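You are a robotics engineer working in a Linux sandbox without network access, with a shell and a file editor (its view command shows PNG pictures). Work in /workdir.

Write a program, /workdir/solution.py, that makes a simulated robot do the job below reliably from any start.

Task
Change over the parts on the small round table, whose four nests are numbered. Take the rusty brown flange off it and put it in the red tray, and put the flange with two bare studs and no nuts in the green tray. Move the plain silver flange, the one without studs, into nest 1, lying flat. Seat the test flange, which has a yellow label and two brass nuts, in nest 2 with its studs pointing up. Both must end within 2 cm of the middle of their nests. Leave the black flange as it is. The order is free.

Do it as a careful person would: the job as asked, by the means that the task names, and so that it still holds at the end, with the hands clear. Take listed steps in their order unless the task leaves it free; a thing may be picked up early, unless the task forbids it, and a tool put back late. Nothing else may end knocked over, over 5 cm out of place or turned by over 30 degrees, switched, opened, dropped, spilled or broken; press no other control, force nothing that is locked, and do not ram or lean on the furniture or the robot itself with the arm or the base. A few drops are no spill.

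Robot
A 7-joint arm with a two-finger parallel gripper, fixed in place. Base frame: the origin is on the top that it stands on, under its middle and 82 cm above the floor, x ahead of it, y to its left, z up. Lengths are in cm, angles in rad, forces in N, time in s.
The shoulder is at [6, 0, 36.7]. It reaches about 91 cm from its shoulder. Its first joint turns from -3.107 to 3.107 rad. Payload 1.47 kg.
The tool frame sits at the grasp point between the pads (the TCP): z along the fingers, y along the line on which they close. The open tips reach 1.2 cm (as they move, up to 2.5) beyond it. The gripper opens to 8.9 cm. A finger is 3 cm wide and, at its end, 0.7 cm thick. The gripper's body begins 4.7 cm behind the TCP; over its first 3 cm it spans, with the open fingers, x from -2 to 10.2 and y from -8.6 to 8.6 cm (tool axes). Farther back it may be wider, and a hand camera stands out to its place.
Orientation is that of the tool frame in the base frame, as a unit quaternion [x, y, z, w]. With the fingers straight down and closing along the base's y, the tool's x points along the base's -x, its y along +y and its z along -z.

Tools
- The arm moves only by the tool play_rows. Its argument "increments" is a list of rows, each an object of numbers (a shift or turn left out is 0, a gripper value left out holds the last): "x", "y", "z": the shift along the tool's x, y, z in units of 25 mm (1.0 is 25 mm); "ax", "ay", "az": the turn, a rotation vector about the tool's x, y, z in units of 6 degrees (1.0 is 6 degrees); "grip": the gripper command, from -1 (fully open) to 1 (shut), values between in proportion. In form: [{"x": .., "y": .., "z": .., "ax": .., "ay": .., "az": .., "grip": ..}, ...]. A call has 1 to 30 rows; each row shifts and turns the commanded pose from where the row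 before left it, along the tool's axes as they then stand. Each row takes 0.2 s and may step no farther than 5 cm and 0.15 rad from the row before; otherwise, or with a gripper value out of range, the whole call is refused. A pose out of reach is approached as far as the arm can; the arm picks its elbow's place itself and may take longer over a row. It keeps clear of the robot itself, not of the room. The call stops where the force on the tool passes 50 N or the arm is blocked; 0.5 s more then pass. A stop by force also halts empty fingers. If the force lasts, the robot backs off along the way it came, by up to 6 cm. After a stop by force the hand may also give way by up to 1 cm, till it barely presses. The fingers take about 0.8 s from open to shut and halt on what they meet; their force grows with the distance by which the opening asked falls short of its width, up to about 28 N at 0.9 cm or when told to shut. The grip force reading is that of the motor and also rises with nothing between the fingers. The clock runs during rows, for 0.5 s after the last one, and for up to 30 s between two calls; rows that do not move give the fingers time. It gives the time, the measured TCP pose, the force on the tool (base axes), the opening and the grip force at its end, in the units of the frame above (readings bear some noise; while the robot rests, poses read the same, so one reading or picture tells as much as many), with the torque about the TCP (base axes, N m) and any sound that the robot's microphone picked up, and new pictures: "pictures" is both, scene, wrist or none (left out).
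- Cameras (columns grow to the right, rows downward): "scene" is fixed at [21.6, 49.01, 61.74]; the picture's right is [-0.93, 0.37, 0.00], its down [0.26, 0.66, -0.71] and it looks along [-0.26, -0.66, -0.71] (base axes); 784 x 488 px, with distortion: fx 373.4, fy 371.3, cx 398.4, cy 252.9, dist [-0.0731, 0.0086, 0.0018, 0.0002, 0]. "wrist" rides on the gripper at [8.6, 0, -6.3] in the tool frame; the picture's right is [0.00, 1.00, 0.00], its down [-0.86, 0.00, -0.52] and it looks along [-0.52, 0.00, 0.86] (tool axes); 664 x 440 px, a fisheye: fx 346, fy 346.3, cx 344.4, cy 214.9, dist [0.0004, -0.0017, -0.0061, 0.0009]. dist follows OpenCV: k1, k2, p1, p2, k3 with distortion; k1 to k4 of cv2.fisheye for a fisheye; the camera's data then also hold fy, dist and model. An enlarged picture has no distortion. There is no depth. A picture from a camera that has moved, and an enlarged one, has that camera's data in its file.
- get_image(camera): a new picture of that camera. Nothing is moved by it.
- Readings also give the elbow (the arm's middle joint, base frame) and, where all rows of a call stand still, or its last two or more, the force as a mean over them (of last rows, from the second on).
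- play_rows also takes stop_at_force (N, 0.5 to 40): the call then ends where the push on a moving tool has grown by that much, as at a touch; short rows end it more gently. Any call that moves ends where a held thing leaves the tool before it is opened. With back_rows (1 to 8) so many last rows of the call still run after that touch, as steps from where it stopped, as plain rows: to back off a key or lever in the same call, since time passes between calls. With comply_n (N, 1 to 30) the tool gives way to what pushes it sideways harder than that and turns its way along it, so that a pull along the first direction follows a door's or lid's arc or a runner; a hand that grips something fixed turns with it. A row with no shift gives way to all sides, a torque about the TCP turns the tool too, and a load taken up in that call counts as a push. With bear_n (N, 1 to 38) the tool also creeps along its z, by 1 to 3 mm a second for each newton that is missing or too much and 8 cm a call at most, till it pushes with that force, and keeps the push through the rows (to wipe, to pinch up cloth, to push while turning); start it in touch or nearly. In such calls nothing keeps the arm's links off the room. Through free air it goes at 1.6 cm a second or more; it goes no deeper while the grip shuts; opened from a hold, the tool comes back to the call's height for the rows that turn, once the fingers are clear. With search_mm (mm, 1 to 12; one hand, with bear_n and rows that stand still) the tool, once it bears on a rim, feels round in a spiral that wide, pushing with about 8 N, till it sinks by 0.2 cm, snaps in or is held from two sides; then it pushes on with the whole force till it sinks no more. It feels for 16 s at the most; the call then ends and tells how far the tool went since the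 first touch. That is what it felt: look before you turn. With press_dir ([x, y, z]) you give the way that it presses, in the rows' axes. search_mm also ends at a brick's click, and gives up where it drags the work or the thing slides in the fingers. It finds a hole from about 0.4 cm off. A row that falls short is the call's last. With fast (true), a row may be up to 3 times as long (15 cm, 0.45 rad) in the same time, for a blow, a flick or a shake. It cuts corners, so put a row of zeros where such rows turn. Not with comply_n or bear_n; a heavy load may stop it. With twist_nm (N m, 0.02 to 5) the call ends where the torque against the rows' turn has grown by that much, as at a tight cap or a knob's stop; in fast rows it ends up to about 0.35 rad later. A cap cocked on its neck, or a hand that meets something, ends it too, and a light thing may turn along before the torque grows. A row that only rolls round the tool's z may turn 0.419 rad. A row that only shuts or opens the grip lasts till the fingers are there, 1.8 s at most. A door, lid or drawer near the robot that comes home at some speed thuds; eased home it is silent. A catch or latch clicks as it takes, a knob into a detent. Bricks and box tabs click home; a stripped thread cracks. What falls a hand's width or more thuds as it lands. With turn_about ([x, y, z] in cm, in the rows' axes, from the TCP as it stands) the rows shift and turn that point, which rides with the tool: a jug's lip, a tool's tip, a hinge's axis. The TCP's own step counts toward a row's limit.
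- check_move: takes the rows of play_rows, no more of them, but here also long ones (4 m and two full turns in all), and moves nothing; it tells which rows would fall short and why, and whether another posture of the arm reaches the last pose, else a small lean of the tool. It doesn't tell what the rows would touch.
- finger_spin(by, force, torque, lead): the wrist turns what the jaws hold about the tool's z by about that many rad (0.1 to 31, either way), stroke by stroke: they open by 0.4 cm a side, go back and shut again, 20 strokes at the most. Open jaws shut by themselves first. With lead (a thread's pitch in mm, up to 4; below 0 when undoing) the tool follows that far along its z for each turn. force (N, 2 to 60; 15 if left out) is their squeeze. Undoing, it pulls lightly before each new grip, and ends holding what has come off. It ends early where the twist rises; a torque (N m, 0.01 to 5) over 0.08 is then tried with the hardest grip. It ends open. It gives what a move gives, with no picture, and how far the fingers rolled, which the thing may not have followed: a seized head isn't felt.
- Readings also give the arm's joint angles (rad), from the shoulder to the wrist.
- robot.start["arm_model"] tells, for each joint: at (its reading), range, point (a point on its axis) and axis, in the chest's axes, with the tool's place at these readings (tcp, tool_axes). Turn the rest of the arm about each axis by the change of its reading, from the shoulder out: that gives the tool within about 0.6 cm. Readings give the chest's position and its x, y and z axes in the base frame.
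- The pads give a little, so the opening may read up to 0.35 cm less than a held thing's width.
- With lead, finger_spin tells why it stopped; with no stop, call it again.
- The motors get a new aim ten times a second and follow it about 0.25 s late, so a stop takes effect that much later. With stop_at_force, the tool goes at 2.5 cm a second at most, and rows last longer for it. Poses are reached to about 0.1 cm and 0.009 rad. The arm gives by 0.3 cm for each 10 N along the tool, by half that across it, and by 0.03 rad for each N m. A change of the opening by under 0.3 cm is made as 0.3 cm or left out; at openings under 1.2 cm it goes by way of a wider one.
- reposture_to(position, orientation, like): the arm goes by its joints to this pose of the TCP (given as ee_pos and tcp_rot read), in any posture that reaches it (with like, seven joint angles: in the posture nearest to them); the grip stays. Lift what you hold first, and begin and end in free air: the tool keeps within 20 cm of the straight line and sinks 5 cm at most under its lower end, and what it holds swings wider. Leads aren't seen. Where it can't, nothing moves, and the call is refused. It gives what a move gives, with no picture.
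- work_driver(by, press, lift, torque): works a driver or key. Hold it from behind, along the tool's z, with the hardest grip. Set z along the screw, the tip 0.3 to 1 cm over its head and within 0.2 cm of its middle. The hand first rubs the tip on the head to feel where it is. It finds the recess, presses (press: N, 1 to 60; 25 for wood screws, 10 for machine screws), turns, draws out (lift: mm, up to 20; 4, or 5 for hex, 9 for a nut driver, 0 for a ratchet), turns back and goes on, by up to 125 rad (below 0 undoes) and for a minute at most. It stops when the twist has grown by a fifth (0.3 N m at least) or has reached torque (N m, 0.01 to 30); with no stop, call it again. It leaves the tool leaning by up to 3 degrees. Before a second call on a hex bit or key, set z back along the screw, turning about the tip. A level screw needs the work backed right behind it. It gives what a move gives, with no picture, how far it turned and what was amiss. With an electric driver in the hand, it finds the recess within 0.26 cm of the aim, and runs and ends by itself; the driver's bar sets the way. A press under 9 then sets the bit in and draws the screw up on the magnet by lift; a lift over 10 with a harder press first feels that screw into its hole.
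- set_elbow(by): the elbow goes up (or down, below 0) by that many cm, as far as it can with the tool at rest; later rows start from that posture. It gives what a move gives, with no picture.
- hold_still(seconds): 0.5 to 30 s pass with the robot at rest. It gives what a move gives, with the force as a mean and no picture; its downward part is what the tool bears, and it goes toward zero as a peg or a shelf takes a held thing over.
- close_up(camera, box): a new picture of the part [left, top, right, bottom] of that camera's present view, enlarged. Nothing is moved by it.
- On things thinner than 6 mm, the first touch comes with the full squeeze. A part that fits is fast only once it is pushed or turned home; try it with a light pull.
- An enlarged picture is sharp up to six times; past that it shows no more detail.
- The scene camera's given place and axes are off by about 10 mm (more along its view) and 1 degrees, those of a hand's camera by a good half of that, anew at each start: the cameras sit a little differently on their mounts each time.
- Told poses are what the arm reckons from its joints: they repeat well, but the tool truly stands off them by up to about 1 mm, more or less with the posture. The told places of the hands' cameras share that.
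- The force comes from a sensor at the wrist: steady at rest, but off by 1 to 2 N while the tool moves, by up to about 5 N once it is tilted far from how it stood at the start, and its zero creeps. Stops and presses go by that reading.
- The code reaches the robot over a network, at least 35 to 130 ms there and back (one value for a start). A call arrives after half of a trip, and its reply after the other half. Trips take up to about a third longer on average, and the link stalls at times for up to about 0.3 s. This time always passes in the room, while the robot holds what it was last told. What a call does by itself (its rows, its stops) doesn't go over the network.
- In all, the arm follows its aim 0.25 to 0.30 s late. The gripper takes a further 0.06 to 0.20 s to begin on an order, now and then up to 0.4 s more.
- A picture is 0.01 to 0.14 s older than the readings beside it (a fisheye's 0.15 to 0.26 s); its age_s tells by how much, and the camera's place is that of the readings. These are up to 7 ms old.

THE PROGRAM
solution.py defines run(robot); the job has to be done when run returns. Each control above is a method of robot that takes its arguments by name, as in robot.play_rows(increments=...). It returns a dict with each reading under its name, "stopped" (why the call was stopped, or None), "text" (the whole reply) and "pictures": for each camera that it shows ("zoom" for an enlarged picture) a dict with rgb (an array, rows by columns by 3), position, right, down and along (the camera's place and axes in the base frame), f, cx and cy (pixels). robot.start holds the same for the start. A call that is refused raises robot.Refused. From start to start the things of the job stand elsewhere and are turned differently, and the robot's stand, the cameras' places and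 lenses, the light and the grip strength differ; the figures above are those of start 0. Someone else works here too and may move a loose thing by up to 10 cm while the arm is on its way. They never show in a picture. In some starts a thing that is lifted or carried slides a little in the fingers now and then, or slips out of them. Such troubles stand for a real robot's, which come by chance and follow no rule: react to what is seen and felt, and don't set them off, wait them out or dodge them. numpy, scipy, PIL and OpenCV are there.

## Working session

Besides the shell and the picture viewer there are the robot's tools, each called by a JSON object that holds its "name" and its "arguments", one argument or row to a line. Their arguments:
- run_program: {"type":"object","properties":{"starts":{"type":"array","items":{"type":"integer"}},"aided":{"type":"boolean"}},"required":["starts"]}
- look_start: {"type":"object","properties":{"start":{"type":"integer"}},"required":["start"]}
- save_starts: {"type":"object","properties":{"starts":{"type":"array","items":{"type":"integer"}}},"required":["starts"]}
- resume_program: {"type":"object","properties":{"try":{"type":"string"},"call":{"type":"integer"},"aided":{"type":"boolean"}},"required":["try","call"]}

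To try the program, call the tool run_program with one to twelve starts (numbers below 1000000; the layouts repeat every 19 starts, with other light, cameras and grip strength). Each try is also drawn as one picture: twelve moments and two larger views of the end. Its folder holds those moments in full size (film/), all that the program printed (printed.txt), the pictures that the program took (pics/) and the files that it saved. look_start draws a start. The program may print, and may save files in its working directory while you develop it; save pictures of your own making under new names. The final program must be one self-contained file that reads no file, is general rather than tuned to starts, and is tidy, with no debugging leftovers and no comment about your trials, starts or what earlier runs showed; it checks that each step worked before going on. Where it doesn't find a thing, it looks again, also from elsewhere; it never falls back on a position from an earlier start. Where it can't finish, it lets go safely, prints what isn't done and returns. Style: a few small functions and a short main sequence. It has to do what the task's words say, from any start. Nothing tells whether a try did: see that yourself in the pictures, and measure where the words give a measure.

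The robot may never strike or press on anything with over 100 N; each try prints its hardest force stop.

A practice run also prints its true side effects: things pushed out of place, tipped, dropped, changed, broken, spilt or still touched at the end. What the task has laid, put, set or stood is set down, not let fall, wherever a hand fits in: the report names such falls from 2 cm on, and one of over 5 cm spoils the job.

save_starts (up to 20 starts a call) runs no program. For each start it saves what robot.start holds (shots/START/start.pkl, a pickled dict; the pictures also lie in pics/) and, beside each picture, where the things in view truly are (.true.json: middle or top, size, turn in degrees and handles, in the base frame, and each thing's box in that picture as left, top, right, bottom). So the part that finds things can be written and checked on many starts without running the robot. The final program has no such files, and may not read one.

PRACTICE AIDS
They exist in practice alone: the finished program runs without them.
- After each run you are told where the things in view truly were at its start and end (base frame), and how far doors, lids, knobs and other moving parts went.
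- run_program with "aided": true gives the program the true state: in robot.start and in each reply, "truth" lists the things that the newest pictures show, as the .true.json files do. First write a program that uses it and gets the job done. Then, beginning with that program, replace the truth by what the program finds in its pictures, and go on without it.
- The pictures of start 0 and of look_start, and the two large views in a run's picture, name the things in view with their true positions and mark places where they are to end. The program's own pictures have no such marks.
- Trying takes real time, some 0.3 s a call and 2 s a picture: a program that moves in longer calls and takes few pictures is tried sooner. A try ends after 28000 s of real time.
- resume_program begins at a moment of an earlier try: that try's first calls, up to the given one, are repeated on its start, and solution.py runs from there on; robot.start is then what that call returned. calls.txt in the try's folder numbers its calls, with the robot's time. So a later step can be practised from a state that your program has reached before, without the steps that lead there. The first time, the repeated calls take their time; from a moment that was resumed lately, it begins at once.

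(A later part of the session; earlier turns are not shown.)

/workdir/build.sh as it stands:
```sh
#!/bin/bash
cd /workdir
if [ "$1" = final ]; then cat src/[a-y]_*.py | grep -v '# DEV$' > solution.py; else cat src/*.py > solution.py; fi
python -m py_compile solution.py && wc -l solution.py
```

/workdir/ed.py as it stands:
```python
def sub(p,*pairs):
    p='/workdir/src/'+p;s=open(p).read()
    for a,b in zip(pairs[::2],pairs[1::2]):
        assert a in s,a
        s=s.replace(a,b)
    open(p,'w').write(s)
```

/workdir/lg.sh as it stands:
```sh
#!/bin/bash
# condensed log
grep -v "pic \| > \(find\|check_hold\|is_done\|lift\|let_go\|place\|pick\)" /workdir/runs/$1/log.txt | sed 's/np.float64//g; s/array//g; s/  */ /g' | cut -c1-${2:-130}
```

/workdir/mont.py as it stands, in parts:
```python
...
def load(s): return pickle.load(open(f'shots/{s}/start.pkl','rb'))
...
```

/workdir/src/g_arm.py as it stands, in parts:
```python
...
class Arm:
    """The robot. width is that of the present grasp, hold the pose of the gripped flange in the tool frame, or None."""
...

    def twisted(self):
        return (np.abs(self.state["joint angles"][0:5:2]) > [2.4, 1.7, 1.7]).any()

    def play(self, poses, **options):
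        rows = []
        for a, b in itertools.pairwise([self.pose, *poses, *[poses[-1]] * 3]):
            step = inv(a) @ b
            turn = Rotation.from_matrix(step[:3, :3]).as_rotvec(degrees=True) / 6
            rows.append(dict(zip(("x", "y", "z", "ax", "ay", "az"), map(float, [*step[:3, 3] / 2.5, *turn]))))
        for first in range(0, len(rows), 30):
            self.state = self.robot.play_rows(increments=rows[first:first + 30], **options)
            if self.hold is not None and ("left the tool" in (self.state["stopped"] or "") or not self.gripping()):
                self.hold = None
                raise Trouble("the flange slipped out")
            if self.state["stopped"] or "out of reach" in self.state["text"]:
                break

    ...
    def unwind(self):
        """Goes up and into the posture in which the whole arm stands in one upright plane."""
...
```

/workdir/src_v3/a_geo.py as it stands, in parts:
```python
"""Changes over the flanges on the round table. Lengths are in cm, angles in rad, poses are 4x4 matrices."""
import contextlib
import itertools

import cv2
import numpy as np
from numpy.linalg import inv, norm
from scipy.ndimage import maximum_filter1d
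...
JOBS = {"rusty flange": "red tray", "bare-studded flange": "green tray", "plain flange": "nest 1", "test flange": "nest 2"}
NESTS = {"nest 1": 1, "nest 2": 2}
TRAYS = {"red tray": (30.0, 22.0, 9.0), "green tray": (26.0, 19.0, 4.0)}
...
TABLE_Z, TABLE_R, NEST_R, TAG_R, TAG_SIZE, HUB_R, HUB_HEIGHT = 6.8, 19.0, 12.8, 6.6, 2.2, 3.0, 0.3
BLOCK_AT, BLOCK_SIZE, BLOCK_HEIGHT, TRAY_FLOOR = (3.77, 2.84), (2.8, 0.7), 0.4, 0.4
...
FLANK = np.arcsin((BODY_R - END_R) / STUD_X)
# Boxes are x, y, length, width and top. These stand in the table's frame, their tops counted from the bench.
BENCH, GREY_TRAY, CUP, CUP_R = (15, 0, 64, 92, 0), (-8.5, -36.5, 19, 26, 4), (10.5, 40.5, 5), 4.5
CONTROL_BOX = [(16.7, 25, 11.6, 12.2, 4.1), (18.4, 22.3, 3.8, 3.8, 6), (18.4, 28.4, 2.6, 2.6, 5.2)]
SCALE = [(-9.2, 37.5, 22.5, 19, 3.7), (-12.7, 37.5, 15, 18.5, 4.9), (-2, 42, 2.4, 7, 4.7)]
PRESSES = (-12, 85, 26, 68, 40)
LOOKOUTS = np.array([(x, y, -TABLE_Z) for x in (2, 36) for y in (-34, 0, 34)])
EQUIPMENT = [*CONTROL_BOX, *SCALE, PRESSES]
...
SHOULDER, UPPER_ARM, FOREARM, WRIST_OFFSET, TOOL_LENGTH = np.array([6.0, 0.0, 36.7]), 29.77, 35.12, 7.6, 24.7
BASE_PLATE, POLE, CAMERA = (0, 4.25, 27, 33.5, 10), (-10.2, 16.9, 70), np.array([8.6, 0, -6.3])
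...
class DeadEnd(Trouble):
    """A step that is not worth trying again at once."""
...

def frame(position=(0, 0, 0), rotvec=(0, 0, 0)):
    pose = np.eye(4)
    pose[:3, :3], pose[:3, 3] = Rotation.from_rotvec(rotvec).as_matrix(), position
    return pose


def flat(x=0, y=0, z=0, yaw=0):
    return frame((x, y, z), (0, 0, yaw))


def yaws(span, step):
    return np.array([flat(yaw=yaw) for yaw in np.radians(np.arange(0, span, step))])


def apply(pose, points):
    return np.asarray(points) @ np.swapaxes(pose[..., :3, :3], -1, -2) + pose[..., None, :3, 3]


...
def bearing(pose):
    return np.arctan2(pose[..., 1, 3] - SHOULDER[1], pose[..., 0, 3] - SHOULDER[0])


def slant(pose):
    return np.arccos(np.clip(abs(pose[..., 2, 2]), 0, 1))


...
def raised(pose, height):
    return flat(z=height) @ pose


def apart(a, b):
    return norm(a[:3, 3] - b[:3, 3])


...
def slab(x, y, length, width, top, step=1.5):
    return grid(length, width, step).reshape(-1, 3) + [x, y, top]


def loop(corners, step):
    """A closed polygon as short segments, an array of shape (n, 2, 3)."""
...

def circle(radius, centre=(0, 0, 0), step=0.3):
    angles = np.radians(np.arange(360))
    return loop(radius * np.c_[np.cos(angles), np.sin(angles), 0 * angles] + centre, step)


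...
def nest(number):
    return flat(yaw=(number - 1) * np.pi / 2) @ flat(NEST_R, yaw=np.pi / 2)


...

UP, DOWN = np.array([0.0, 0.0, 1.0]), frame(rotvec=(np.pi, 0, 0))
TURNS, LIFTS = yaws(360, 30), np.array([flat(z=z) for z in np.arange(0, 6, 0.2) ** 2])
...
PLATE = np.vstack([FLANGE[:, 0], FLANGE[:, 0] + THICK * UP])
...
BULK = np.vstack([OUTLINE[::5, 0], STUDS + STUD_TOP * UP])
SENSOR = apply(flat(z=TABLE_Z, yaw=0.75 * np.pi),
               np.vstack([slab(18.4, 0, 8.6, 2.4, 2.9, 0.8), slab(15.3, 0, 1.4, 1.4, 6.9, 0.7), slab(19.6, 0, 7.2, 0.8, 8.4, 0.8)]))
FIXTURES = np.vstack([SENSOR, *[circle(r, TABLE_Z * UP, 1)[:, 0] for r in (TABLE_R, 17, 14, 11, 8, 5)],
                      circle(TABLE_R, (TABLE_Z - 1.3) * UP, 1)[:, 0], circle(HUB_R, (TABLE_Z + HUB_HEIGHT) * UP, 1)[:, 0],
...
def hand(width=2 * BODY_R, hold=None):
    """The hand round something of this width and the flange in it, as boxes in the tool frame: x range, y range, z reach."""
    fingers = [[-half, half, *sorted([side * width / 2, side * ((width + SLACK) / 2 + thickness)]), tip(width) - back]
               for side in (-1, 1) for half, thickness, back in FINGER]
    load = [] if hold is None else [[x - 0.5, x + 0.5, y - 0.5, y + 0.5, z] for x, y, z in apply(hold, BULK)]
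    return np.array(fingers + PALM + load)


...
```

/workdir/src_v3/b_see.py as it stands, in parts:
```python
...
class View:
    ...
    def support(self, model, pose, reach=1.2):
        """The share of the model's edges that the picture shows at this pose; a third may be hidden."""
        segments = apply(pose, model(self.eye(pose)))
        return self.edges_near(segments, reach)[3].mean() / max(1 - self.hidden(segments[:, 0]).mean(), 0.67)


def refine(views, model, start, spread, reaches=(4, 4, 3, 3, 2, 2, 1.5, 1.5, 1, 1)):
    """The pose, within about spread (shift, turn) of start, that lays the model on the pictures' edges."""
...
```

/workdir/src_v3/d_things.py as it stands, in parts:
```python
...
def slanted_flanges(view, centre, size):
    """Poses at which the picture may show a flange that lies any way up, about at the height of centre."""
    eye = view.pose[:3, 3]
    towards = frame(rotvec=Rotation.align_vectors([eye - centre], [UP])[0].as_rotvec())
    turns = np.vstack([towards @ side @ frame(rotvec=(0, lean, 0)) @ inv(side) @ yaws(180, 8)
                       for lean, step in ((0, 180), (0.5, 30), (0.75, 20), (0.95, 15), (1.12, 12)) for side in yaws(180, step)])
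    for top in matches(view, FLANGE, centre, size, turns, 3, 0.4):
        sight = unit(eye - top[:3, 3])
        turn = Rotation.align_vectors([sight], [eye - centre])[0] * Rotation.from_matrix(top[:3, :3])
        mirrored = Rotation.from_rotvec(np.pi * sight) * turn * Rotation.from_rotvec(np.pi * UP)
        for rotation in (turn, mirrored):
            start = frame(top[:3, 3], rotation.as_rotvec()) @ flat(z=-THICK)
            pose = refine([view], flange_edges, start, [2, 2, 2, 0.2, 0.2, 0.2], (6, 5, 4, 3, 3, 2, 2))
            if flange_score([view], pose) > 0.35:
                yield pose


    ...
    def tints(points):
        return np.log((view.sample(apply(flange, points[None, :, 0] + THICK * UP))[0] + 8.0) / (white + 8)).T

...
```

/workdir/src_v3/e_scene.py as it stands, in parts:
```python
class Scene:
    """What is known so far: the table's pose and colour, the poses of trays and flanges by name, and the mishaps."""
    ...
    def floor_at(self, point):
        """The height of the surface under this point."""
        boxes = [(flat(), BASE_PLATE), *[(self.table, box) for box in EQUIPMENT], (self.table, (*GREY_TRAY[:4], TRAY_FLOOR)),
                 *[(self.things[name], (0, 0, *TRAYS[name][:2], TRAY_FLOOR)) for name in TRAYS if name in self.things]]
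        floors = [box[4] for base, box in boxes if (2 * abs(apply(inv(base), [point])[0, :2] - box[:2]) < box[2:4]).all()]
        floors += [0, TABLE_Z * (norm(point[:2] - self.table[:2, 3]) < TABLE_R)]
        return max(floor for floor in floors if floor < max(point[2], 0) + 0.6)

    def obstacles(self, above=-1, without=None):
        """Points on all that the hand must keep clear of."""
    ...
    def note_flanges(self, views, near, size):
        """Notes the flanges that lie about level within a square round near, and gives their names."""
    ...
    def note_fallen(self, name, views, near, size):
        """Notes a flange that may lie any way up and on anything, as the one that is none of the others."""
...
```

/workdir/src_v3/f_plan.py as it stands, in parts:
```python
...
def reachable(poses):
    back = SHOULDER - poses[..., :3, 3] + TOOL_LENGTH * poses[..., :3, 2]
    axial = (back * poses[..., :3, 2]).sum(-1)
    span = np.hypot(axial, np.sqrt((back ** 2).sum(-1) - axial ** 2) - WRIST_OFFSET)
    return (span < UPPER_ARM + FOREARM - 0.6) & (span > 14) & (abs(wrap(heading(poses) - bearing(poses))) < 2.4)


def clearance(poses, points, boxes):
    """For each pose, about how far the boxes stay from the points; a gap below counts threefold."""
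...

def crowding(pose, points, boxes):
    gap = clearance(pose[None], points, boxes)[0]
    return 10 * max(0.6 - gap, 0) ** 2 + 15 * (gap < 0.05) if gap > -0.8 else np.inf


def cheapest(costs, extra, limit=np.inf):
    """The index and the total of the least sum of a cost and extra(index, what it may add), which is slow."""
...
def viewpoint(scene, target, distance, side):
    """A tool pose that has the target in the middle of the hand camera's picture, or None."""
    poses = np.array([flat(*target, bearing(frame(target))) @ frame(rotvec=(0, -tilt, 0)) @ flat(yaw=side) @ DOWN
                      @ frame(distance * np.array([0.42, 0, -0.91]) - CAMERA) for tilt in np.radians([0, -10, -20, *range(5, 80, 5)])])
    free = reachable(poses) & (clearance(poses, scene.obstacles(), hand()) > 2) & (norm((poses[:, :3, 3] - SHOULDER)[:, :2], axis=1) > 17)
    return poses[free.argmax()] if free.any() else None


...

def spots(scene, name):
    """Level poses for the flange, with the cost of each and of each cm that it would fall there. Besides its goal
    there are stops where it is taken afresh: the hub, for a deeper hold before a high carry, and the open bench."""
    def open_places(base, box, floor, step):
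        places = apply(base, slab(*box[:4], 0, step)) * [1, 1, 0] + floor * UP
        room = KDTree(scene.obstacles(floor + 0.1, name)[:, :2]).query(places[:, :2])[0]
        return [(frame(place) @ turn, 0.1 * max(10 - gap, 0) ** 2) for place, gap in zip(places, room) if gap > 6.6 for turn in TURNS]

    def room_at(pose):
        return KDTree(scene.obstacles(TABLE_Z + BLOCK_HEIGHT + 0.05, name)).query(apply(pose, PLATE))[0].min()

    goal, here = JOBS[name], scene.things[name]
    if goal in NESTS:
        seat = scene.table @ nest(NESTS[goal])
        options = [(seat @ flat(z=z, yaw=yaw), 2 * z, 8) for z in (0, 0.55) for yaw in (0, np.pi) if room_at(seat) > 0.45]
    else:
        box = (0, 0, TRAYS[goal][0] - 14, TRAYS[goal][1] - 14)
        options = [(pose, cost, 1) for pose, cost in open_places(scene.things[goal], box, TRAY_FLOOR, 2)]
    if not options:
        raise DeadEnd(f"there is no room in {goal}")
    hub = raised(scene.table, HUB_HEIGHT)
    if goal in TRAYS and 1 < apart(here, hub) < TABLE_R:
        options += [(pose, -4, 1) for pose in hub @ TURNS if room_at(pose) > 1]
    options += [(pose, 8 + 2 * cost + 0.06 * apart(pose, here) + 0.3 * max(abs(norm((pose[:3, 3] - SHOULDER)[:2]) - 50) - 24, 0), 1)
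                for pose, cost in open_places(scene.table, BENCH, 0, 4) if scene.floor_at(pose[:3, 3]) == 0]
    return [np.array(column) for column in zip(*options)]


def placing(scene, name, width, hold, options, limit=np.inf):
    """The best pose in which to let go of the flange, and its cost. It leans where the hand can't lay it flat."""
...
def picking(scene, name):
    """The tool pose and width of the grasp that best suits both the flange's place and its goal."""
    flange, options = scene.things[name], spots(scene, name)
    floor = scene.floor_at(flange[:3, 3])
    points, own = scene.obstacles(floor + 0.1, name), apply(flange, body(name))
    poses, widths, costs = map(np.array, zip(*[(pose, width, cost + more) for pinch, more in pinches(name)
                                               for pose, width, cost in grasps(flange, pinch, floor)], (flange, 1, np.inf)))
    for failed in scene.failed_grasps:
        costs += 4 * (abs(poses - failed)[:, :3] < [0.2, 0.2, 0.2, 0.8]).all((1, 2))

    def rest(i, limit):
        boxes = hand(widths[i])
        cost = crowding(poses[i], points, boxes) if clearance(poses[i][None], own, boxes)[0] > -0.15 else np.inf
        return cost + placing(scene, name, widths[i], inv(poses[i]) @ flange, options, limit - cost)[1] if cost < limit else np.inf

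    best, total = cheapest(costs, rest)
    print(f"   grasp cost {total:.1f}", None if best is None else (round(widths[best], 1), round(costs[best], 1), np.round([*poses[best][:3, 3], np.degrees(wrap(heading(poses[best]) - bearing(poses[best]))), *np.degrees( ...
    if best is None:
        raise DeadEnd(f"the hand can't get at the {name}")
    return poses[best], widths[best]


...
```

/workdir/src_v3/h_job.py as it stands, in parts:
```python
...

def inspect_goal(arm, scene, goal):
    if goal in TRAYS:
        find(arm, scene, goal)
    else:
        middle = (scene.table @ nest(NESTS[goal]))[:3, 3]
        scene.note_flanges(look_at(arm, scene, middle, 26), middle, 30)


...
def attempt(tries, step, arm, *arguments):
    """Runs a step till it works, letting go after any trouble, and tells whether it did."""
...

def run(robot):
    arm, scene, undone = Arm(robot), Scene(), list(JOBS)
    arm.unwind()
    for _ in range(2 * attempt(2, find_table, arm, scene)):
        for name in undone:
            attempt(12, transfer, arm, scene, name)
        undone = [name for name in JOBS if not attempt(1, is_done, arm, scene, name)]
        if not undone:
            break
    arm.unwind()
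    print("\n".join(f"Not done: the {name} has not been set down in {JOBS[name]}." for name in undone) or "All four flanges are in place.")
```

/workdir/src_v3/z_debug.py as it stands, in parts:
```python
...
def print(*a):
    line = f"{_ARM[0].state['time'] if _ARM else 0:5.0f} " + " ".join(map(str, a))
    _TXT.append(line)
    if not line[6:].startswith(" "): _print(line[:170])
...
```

```bash
cd /workdir; for s in 13 32 51; do python - <<E
import json,glob,pickle,numpy as np
for f in sorted(glob.glob('shots/$s/pics/*.true.json')):
    t=json.load(open(f))
    t=t if isinstance(t,list) else t.get('things',t)
    for x in t:
        if any(k in x['name'] for k in ('flange','tray','small round')): print($s,f[-20:-10],x['name'],x.get('middle',x.get('top')),x.get('turn'), x.get('size'))
E
done | head -40; ./lg.sh 010_start13 160 | tail -12; python - <<'E'
import pickle
s=pickle.load(open('/workdir/shots/13/start.pkl','rb')); print(s['chest position'] if 'chest position' in s else s.keys()); print(s['arm_model'])
E
```

```text
13 /000_scene rusty flange None None [11.8, 7.1, 0.6]
13 /000_scene red scrap tray [32.7, 23.8, 0.3] None [28.4, 20.4]
13 /000_scene zinc-plated flange None None [11.8, 7.1, 0.6]
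13 /000_scene bare studded flange None None [11.8, 7.1, 3.4]
13 /000_scene green tray [65.7, 51.3, 0.3] None [24.4, 17.4]
13 /000_scene studded test flange None None [11.8, 7.1, 3.4]
13 /000_scene blackened flange None None [11.8, 7.1, 0.6]
13 /000_wrist rusty flange None None [11.8, 7.1, 0.6]
13 /000_wrist red scrap tray [32.7, 23.8, 0.3] None [28.4, 20.4]
13 /000_wrist zinc-plated flange None None [11.8, 7.1, 0.6]
13 /000_wrist bare studded flange None None [11.8, 7.1, 3.4]
13 /000_wrist green tray [65.7, 51.3, 0.3] None [24.4, 17.4]
13 /000_wrist studded test flange None None [11.8, 7.1, 3.4]
13 /000_wrist blackened flange None None [11.8, 7.1, 0.6]
32 /000_scene rusty flange None None [11.8, 7.1, 0.6]
32 /000_scene red scrap tray [32.7, 23.8, 0.3] None [28.4, 20.4]
32 /000_scene zinc-plated flange None None [11.8, 7.1, 0.6]
32 /000_scene bare studded flange None None [11.8, 7.1, 3.4]
32 /000_scene green tray [65.7, 51.3, 0.3] None [24.4, 17.4]
32 /000_scene studded test flange None None [11.8, 7.1, 3.4]
32 /000_scene blackened flange None None [11.8, 7.1, 0.6]
32 /000_scene red scrap tray None None [30.0, 22.0, 9.0]
32 /000_wrist rusty flange None None [11.8, 7.1, 0.6]
32 /000_wrist red scrap tray [32.7, 23.8, 0.3] None [28.4, 20.4]
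32 /000_wrist zinc-plated flange None None [11.8, 7.1, 0.6]
32 /000_wrist bare studded flange None None [11.8, 7.1, 3.4]
32 /000_wrist green tray [65.7, 51.3, 0.3] None [24.4, 17.4]
32 /000_wrist studded test flange None None [11.8, 7.1, 3.4]
32 /000_wrist blackened flange None None [11.8, 7.1, 0.6]
32 /000_wrist red scrap tray None None [30.0, 22.0, 9.0]
51 /000_scene rusty flange None None [11.8, 7.1, 0.6]
51 /000_scene red scrap tray [32.7, 23.8, 0.3] None [28.4, 20.4]
51 /000_scene zinc-plated flange None None [11.8, 7.1, 0.6]
51 /000_scene bare studded flange None None [11.8, 7.1, 3.4]
51 /000_scene green tray [65.7, 51.3, 0.3] None [24.4, 17.4]
51 /000_scene studded test flange None None [11.8, 7.1, 3.4]
51 /000_scene blackened flange None None [11.8, 7.1, 0.6]
51 /000_scene red scrap tray None None [30.0, 22.0, 9.0]
51 /000_scene green tray None None [26.0, 19.0, 4.0]
51 /000_wrist rusty flange None None [11.8, 7.1, 0.6]
 621 Trouble: the test flange is nowhere to be seen
 648 find [30.73, 20.57, 0.41, 30.53, 0.5]
 652 find [32.81, 23.81, 0.0, 57.62, 0.0]
 652 is_done True
 660 find [64.33, 45.05, 0.43, 29.71, 0.41]
 664 find [65.58, 51.34, 0.0, 100.74, 0.0]
 664 is_done True
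 673 find [67.95, 27.55, 6.85, 45.09, 0.77]
 673 seat [-0.04 -0.05 0.05 -0.23 0.77]
 673 is_done True
 733 Trouble: the test flange is nowhere to be seen
 749 Not done: the test flange has not been set down in nest 2.
[-0.0, -0.01, 36.7]
{'at': [-1.81776, -0.94161, 1.25664, 2.2609, 0.89832, 1.38754, 2.16421], 'range': [[-3.05433, 3.05433], [-2.02458, 2.05949], [-3.05433, 3.05433], [-0.05236, 3.15905], [-3.05433, 3.05433], [-1.65806, 3.10669], [-3.05433, 3.05433]], 'point': [[6.0, 0.0, 0.0], [6.0, 0.0, 0.0], [11.79, 22.97, 17.25], [16.4, 20.82, 18.56], [40.78, -4.4, 17.08], [40.78, -4.4, 17.08], [45.05, -10.7, 7.38]], 'axis': [[0.0, 0.0, 1.0], [0.9696, -0.2445, 0.0], [0.1977, 0.784, 0.5885], [0.4365, 0.4671, -0.7689], [0.551, -0.8144, -0.1819], [0.8283, 0.5603, 0.0005], [0.0006, 0.0, -1.0]], 'slides': [False, False, False, False, False, False, False], 'tcp': [45.06, -10.7, -7.6], 'tool_axes': [[-1.0, -0.0013, -0.0006], [-0.0013, 1.0, 0.0], [0.0006, 0.0, -1.0]]}
```

{"name": "look_start", "arguments": {
  "start": 32
}}

```text
time: 0.0
ee_pos: [35.94, 34.31, 34.34]
tcp_rot: [0.0, 1.0, 0.0, 0.0]
force: [0.0, 0.0, 0.0]
wrist_torque: [0.0, 0.0, 0.0]
opening: 8.87
finger_force: 0.0
joint angles: [0.724, -0.058, 0.127, 2.058, 0.009, 1.141, -2.295]
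elbow: [8.2, 2.8, 66.3]
chest position: [-0.0, -0.01, 36.7]
chest axes: [[1.0, 0.0002, 0.0], [-0.0002, 1.0, 0.0], [0.0, 0.0, 1.0]]
pictures: runs/016_start32/pics/000_scene.png, runs/016_start32/pics/000_wrist.png
```

View /workdir/runs/016_start32/pics/000_scene.png

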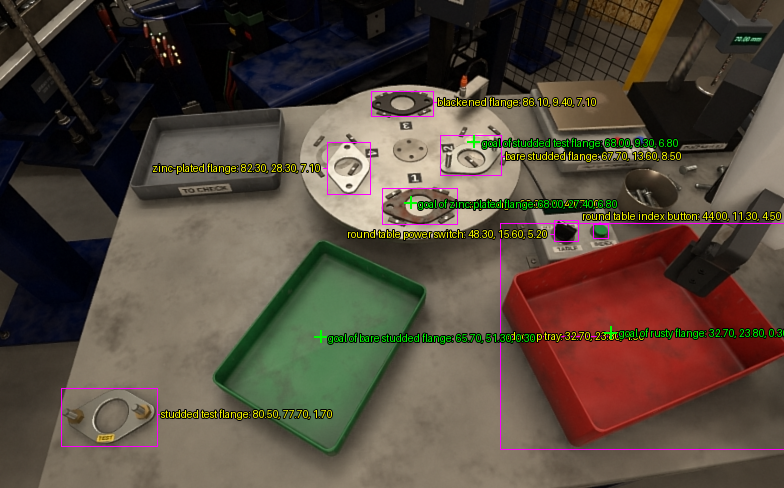

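```bash
cd /workdir; python - <<E
import json
t=json.load(open('shots/32/pics/000_scene.true.json'))
t=t if isinstance(t,list) else t.get('things',t)
for x in t: print({k:v for k,v in x.items() if k!='box'})
E
```

```text
{'name': 'rusty flange', 'centre': [68.0, 27.4, 7.1], 'size': [11.8, 7.1, 0.6], 'yaw': -135.0, 'tilt': 0, 'foot_top_z': [6.8, 7.4]}
{'name': 'red scrap tray', 'top': [32.7, 23.8, 0.3], 'size': [28.4, 20.4], 'yaw': 58.0}
{'name': 'zinc-plated flange', 'centre': [82.3, 28.3, 7.1], 'size': [11.8, 7.1, 0.6], 'yaw': 135.0, 'tilt': 0, 'foot_top_z': [6.8, 7.4]}
{'name': 'round table nest one', 'top': [68.0, 27.4, 6.8], 'size': [12.8, 8.0], 'yaw': -135.0}
{'name': 'bare studded flange', 'centre': [67.7, 13.6, 8.5], 'size': [11.8, 7.1, 3.4], 'yaw': 66.0, 'tilt': 0, 'foot_top_z': [6.8, 10.2]}
{'name': 'green tray', 'top': [65.7, 51.3, 0.3], 'size': [24.4, 17.4], 'yaw': 101.0}
{'name': 'studded test flange', 'centre': [80.5, 77.7, 1.7], 'size': [11.8, 7.1, 3.4], 'yaw': -135.0, 'tilt': 0, 'foot_top_z': [0.0, 3.4]}
{'name': 'round table nest two', 'top': [68.0, 9.3, 6.8], 'size': [12.8, 8.0], 'yaw': -45.0}
{'name': 'blackened flange', 'centre': [86.1, 9.4, 7.1], 'size': [11.8, 7.1, 0.6], 'yaw': 45.0, 'tilt': 0, 'foot_top_z': [6.8, 7.4]}
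{'name': 'red scrap tray', 'centre': [32.7, 23.8, 4.5], 'size': [30.0, 22.0, 9.0], 'yaw': 58.0, 'tilt': 0, 'foot_top_z': [0.0, 9.0]}
{'name': 'round table power switch', 'centre': [48.3, 15.6, 5.2], 'handles': [[48.3, 15.6, 5.8]], 'moves': 'turns', 'axis': [0.0, 0.0, -1.0], 'pivot': [48.3, 15.6, 4.0], 'now': 0.0, 'shut_open': [0.0, 90.0]}
{'name': 'round table index button', 'centre': [44.0, 11.3, 4.5], 'moves': 'slides', 'axis': [0.0, 0.0, -1.0], 'now': -0.0, 'shut_open': [0.0, 0.4]}
```

```bash
cd /workdir; ./build.sh final; awk 'length>126{print FILENAME": "FNR": "length": "$0}' src/[a-y]_*.py | grep -v DEV | cut -c1-230; python -m pyflakes solution.py 2>&1 | head; python - <<'E'
import ast,re
s=open('/workdir/solution.py').read(); t=ast.parse(s)
fs=[(n.end_lineno-n.lineno+1,n.name) for n in ast.walk(t) if isinstance(n,ast.FunctionDef)]
print(len(fs), sorted(fs)[-10:])
names=[n.name for n in ast.walk(t) if isinstance(n,(ast.FunctionDef,ast.ClassDef))]+[x.id for n in t.body if isinstance(n,ast.Assign) for x in ast.walk(n.targets[0]) if isinstance(x,ast.Name)]
print([n for n in names if len(re.findall(r'\b'+n+r'\b',s))<2])
E
```

```text
1009 solution.py
src/a_geo.py: 159: 132:                np.vstack([slab(18.4, 0, 8.6, 2.4, 2.9, 0.8), slab(15.3, 0, 1.4, 1.4, 6.9, 0.7), slab(19.6, 0, 7.2, 0.8, 8.4, 0.8)]))
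src/d_things.py: 19: 136:     best = max((refine([view], edges, raised(rim, -height), [2, 2, 1e-3, 1e-4, 1e-4, 0.1], (8, 6, 4, 3, 2)) for rim in rims), key=score)
src/d_things.py: 40: 128:                        for lean, step in ((0, 180), (0.5, 30), (0.75, 20), (0.95, 15), (1.12, 12)) for side in yaws(180, step)])
src/d_things.py: 58: 152:     return (np.mean((g - b > 0.25) & (g - b > abs(r - g)) & (r - g > -0.15)), np.percentile(r - g, 75), np.median(tints(circle(1.3))[1]) - np.median(g),
src/e_scene.py: 69: 136:         return float(name in self.note_flanges(views, near, size) or name in self.handled and self.note_fallen(name, views, near, size))
src/f_plan.py: 51: 135:                       @ frame(distance * np.array([0.42, 0, -0.91]) - CAMERA) for tilt in np.radians([0, -10, -20, *range(5, 80, 5)])])
src/f_plan.py: 52: 138:     free = reachable(poses) & (clearance(poses, scene.obstacles(), hand()) > 2) & (norm((poses[:, :3, 3] - SHOULDER)[:, :2], axis=1) > 17)
src/f_plan.py: 93: 134:         return [(frame(place) @ turn, 0.1 * max(10 - gap, 0) ** 2) for place, gap in zip(places, room) if gap > 6.6 for turn in TURNS]
src/f_plan.py: 110: 132:     options += [(pose, 8 + 2 * cost + 0.06 * apart(pose, here) + 0.3 * max(abs(norm((pose[:3, 3] - SHOULDER)[:2]) - 50) - 24, 0), 1)
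src/f_plan.py: 146: 131:         return cost + placing(scene, name, widths[i], inv(poses[i]) @ flange, options, limit - cost)[1] if cost < limit else np.inf
src/f_plan.py: 166: 129:     return [frame((goal - start)[:3, 3] * part) @ start @ frame(rotvec=turn * part) for part in np.linspace(0, 1, count + 1)[1:]]
src/h_job.py: 224: 139:     print("\n".join(f"Not done: the {name} has not been set down in {JOBS[name]}." for name in undone) or "All four flanges are in place.")
python3.13: No module named pyflakes
113 [(17, 'lower'), (17, 'matches'), (17, 'place'), (17, 'refine'), (17, 'transfer'), (18, 'tray_in'), (19, 'pick'), (19, 'picking'), (22, 'find_table'), (26, 'spots')]
['run']
```

```bash
cd /workdir; python - <<'E'
from ed import sub
sub('a_geo.py',
'''"""Changes over the flanges on the round table. Lengths are in cm, angles in rad, poses are 4x4 matrices."""
''','''"""Changes over the flanges on the round table.

The table, trays and flanges are found by laying edge models on the hand camera's pictures. Each flange is then
looked at, picked, set down by feel and looked at again; one that slips or was moved is searched for and taken anew.
Lengths are in cm, angles in rad, poses are 4x4 matrices in the base frame.
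"""
''',
'''SENSOR = apply(flat(z=TABLE_Z, yaw=0.75 * np.pi),
               np.vstack([slab(18.4, 0, 8.6, 2.4, 2.9, 0.8), slab(15.3, 0, 1.4, 1.4, 6.9, 0.7), slab(19.6, 0, 7.2, 0.8, 8.4, 0.8)]))
''','''SENSOR = apply(flat(z=TABLE_Z, yaw=0.75 * np.pi), np.vstack([slab(*box, 0.75) for box in SENSOR_BOXES]))
''',
'''PRESSES = (-12, 85, 26, 68, 40)
''','''SENSOR_BOXES = [(18.4, 0, 8.6, 2.4, 2.9), (15.3, 0, 1.4, 1.4, 6.9), (19.6, 0, 7.2, 0.8, 8.4)]
PRESSES = (-12, 85, 26, 68, 40)
''',
'''# Boxes are x, y, length, width and top. These stand in the table's frame, their tops counted from the bench.
''','''# The station round the table, to keep clear of. Boxes are x, y, length, width and top, in the table's frame with tops
# counted from the bench; the sensor's are turned to midway between nests 2 and 3 and counted from the table's top.
''',
'''def frame(position=(0, 0, 0), rotvec=(0, 0, 0)):''','''def frame(position=(0, 0, 0), rotvec=(0, 0, 0)):''',
'''UP, DOWN = np.array''','''# Sets of poses to choose from, outlines to look for, and points on the things to keep clear of.
UP, DOWN = np.array''')
sub('d_things.py',
'''    best = max((refine([view], edges, raised(rim, -height), [2, 2, 1e-3, 1e-4, 1e-4, 0.1], (8, 6, 4, 3, 2)) for rim in rims), key=score)
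''','''    fits = [refine([view], edges, raised(rim, -height), [2, 2, 1e-3, 1e-4, 1e-4, 0.1], (8, 6, 4, 3, 2)) for rim in rims]
    best = max(fits, key=score)
''',
'''    turns = np.vstack([towards @ side @ frame(rotvec=(0, lean, 0)) @ inv(side) @ yaws(180, 8)
                       for lean, step in ((0, 180), (0.5, 30), (0.75, 20), (0.95, 15), (1.12, 12)) for side in yaws(180, step)])
''','''    turns = np.vstack([towards @ side @ frame(rotvec=(0, lean, 0)) @ inv(side) @ yaws(180, 8)
                       for lean, step in ((0, 180), (0.5, 30), (0.75, 20), (0.95, 15), (1.12, 12))
                       for side in yaws(180, step)])
''',
'''    return (np.mean((g - b > 0.25) & (g - b > abs(r - g)) & (r - g > -0.15)), np.percentile(r - g, 75), np.median(tints(circle(1.3))[1]) - np.median(g),
            view.support(stud_edges, flange, 2) - 0.5 * view.support(hole_edges, flange))
''','''    yellow = np.mean((g - b > 0.25) & (g - b > abs(r - g)) & (r - g > -0.15))
    darkness = np.median(tints(circle(1.3))[1]) - np.median(g)
    studs = view.support(stud_edges, flange, 2) - 0.5 * view.support(hole_edges, flange)
    return yellow, np.percentile(r - g, 75), darkness, studs
''')
sub('e_scene.py',
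'''        return float(name in self.note_flanges(views, near, size) or name in self.handled and self.note_fallen(name, views, near, size))
''','''        if name in self.note_flanges(views, near, size):
            return 1
        return int(name in self.handled and self.note_fallen(name, views, near, size))
''')
sub('f_plan.py',
'''    poses = np.array([flat(*target, bearing(frame(target))) @ frame(rotvec=(0, -tilt, 0)) @ flat(yaw=side) @ DOWN
                      @ frame(distance * np.array([0.42, 0, -0.91]) - CAMERA) for tilt in np.radians([0, -10, -20, *range(5, 80, 5)])])
    free = reachable(poses) & (clearance(poses, scene.obstacles(), hand()) > 2) & (norm((poses[:, :3, 3] - SHOULDER)[:, :2], axis=1) > 17)
''','''    back = flat(yaw=side) @ DOWN @ frame(distance * np.array([0.42, 0, -0.91]) - CAMERA)
    poses = np.array([flat(*target, bearing(frame(target))) @ frame(rotvec=(0, -tilt, 0)) @ back
                      for tilt in np.radians([0, -10, -20, *range(5, 80, 5)])])
    free = reachable(poses) & (clearance(poses, scene.obstacles(), hand()) > 2) & (radius(poses) > 17)
''',
'''def spots(scene, name):
    """Level poses for the flange, with the cost of each and of each cm that it would fall there. Besides its goal
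    there are stops where it is taken afresh: the hub, for a deeper hold before a high carry, and the open bench."""
    def open_places(base, box, floor, step):
        places = apply(base, slab(*box[:4], 0, step)) * [1, 1, 0] + floor * UP
        room = KDTree(scene.obstacles(floor + 0.1, name)[:, :2]).query(places[:, :2])[0]
        return [(frame(place) @ turn, 0.1 * max(10 - gap, 0) ** 2) for place, gap in zip(places, room) if gap > 6.6 for turn in TURNS]

    def room_at(pose):
        return KDTree(scene.obstacles(TABLE_Z + BLOCK_HEIGHT + 0.05, name)).query(apply(pose, PLATE))[0].min()

    goal, here = JOBS[name], scene.things[name]
    if goal in NESTS:
        seat = scene.table @ nest(NESTS[goal])
        options = [(seat @ flat(z=z, yaw=yaw), 2 * z, 8) for z in (0, 0.55) for yaw in (0, np.pi) if room_at(seat) > 0.45]
    else:
        box = (0, 0, TRAYS[goal][0] - 14, TRAYS[goal][1] - 14)
        options = [(pose, cost, 1) for pose, cost in open_places(scene.things[goal], box, TRAY_FLOOR, 2)]
    if not options:
        raise DeadEnd(f"there is no room in {goal}")
    hub = raised(scene.table, HUB_HEIGHT)
    if goal in TRAYS and 1 < apart(here, hub) < TABLE_R:
        options += [(pose, -4, 1) for pose in hub @ TURNS if room_at(pose) > 1]
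    options += [(pose, 8 + 2 * cost + 0.06 * apart(pose, here) + 0.3 * max(abs(norm((pose[:3, 3] - SHOULDER)[:2]) - 50) - 24, 0), 1)
                for pose, cost in open_places(scene.table, BENCH, 0, 4) if scene.floor_at(pose[:3, 3]) == 0]
    return [np.array(column) for column in zip(*options)]
''','''def open_places(scene, name, base, box, floor, step):
    """Poses on the floor of a box that leave room round the flange, with a cost for the narrow ones."""
    places = apply(base, slab(*box[:4], 0, step)) * [1, 1, 0] + floor * UP
    room = KDTree(scene.obstacles(floor + 0.1, name)[:, :2]).query(places[:, :2])[0]
    return [(frame(place) @ turn, 0.1 * max(10 - gap, 0) ** 2)
            for place, gap in zip(places, room) if gap > 6.6 for turn in TURNS]


def room_on_table(scene, name, pose):
    return KDTree(scene.obstacles(TABLE_Z + BLOCK_HEIGHT + 0.05, name)).query(apply(pose, PLATE))[0].min()


def goal_spots(scene, name):
    """Level poses at the flange's goal, with the cost of each and of each cm that it would fall there."""
    goal = JOBS[name]
    if goal in TRAYS:
        box = (0, 0, TRAYS[goal][0] - 14, TRAYS[goal][1] - 14)
        return [(pose, cost, 1) for pose, cost in open_places(scene, name, scene.things[goal], box, TRAY_FLOOR, 2)]
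    seat = scene.table @ nest(NESTS[goal])
    if room_on_table(scene, name, seat) < 0.45:
        return []
    return [(seat @ flat(z=z, yaw=yaw), 2 * z, 8) for z in (0, 0.55) for yaw in (0, np.pi)]


def spots(scene, name):
    """The spots at the goal and at the stops where a flange is taken afresh: the table's hub, which allows a deeper
    hold before the high carry to a tray, and the open bench."""
    options, here, hub = goal_spots(scene, name), scene.things[name], raised(scene.table, HUB_HEIGHT)
    if not options:
        raise DeadEnd(f"there is no room in {JOBS[name]}")
    if JOBS[name] in TRAYS and 1 < apart(here, hub) < TABLE_R:
        options += [(pose, -4, 1) for pose in hub @ TURNS if room_on_table(scene, name, pose) > 1]
    options += [(pose, 8 + 2 * cost + 0.06 * apart(pose, here) + 0.3 * max(abs(radius(pose) - 50) - 24, 0), 1)
                for pose, cost in open_places(scene, name, scene.table, BENCH, 0, 4) if scene.floor_at(pose[:3, 3]) == 0]
    return [np.array(column) for column in zip(*options)]
''',
'''        return cost + placing(scene, name, widths[i], inv(poses[i]) @ flange, options, limit - cost)[1] if cost < limit else np.inf
''','''        if cost >= limit:
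            return np.inf
        return cost + placing(scene, name, widths[i], inv(poses[i]) @ flange, options, limit - cost)[1]
''',
'''    return [frame((goal - start)[:3, 3] * part) @ start @ frame(rotvec=turn * part) for part in np.linspace(0, 1, count + 1)[1:]]
''','''    return [frame((goal - start)[:3, 3] * part) @ start @ frame(rotvec=turn * part)
            for part in np.linspace(0, 1, count + 1)[1:]]
''',
'''def crowding(pose, points, boxes):
''','''def crowding(pose, points, boxes):
    """A cost for how near the boxes come to the points, infinite where they go well into them."""
''',
'''    best, total = cheapest(costs, rest)
    print(f"   grasp cost {total:.1f}", None''','''    best = cheapest(costs, rest)[0]
    print("   grasp cost", None''')
sub('a_geo.py','''def slant(pose):''','''def radius(pose):
    return norm(pose[..., :2, 3] - SHOULDER[:2], axis=-1)


def slant(pose):''',
'''def circle(radius, centre=(0, 0, 0), step=0.3):
    angles = np.radians(np.arange(360))
    return loop(radius * np.c_''','''def circle(r, centre=(0, 0, 0), step=0.3):
    angles = np.radians(np.arange(360))
    return loop(r * np.c_''')
sub('h_job.py',
'''def run(robot):
    arm, scene, undone = Arm(robot), Scene(), list(JOBS)
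    arm.unwind()
    for _ in range(2 * attempt(2, find_table, arm, scene)):
        for name in undone:
            attempt(12, transfer, arm, scene, name)
        undone = [name for name in JOBS if not attempt(1, is_done, arm, scene, name)]
        if not undone:
            break
    arm.unwind()
    print("\\n".join(f"Not done: the {name} has not been set down in {JOBS[name]}." for name in undone) or "All four flanges are in place.")
''','''def change_over(arm, scene):
    """Moves the flanges in turn, then checks all of them and goes over the rest again; gives those not in place."""
    undone = list(JOBS)
    for _ in range(3):
        for name in undone:
            attempt(12, transfer, arm, scene, name)
        undone = [name for name in JOBS if not attempt(1, is_done, arm, scene, name)]
        if not undone:
            break
    return undone


def run(robot):
    arm, scene = Arm(robot), Scene()
    arm.unwind()
    undone = change_over(arm, scene) if attempt(2, find_table, arm, scene) else list(JOBS)
    arm.unwind()
    for name in undone:
        print(f"Not done: the {name} has not been set down in {JOBS[name]}.")
    if not undone:
        print("All four flanges are in place.")
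''',
'''def inspect_goal(arm, scene, goal):
''','''def inspect_goal(arm, scene, goal):
    """Looks where the tray stands now, or what lies in and round the nest."""
''')
sub('g_arm.py','''    def twisted(self):
''','''    def twisted(self):
        """Whether the arm has wound itself far from its upright posture."""
''','''    def play(self, poses, **options):
''','''    def play(self, poses, **options):
        """Goes through the poses and notices if the held flange is lost."""
''')
E
./build.sh; python t10.py 0 16 2>&1 | tail -12 | cut -c1-200
```

```text
1132 solution.py
       test flange to [ 41.5 -15.3   6.9] 1.1 z [8, 12, 12, 12, 12, 12, 12, 12, 12, 12, 12, 12, 12, 12, 12, 12, 12, 12, 12, 13, 13, 13, 13, 13, 13, 13, 13, 13] tips -0.1 reach True 0.3 s
16
   grasp cost (np.float64(7.1), np.float64(0.6), array([ 67. , -30.2,   8.6,  26.3,   0. ,   0. ]))
       rusty flange to [36.  -4.9  0.7] 0.3 z [12, 12, 12, 12, 12, 13, 13, 14, 14, 14, 14, 14, 14, 14, 12, 9, 6] tips -0.3 reach True 0.4 s
   grasp cost (np.float64(7.1), np.float64(2.1), array([ 54.8, -42. ,   8.8, -49.3,   8. ,   0. ]))
       bare-studded flange to [ 67.5 -41.5   7.2] -3.5 z [11, 11, 11, 11, 11, 11, 11, 11, 11] tips -0.1 reach True 0.4 s
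   grasp cost (np.float64(7.1), np.float64(2.7), array([ 67.5, -41.5,   9.1,  22. ,  38. ,   0. ]))
       bare-studded flange to [ 86.42 -18.28   0.9 ] 3.6 z [13, 13, 13, 13, 13, 13, 13, 13, 13, 13, 13, 10, 7] tips -0.5 reach True 2.9 s
   grasp cost (np.float64(7.1), np.float64(4.0), array([ 77.9, -37.6,   9.1, -37.4,  46. ,   0. ]))
       plain flange to [ 67.5 -28.7   6.9] 4.0 z [13, 13, 13, 13, 13, 13, 13, 13, 13, 13, 13, 13, 13, 13, 11] tips -0.1 reach True 0.3 s
   grasp cost (np.float64(7.1), np.float64(2.8), array([84.2,  5.2,  2.2, -3.8, 23. ,  0. ]))
       test flange to [ 54.7 -41.5   6.9] 2.0 z [8, 13, 13, 13, 13, 13, 13, 13, 13, 13, 13, 13, 13, 13, 13, 13, 13, 13, 13, 13, 13] tips -0.1 reach True 0.5 s
```

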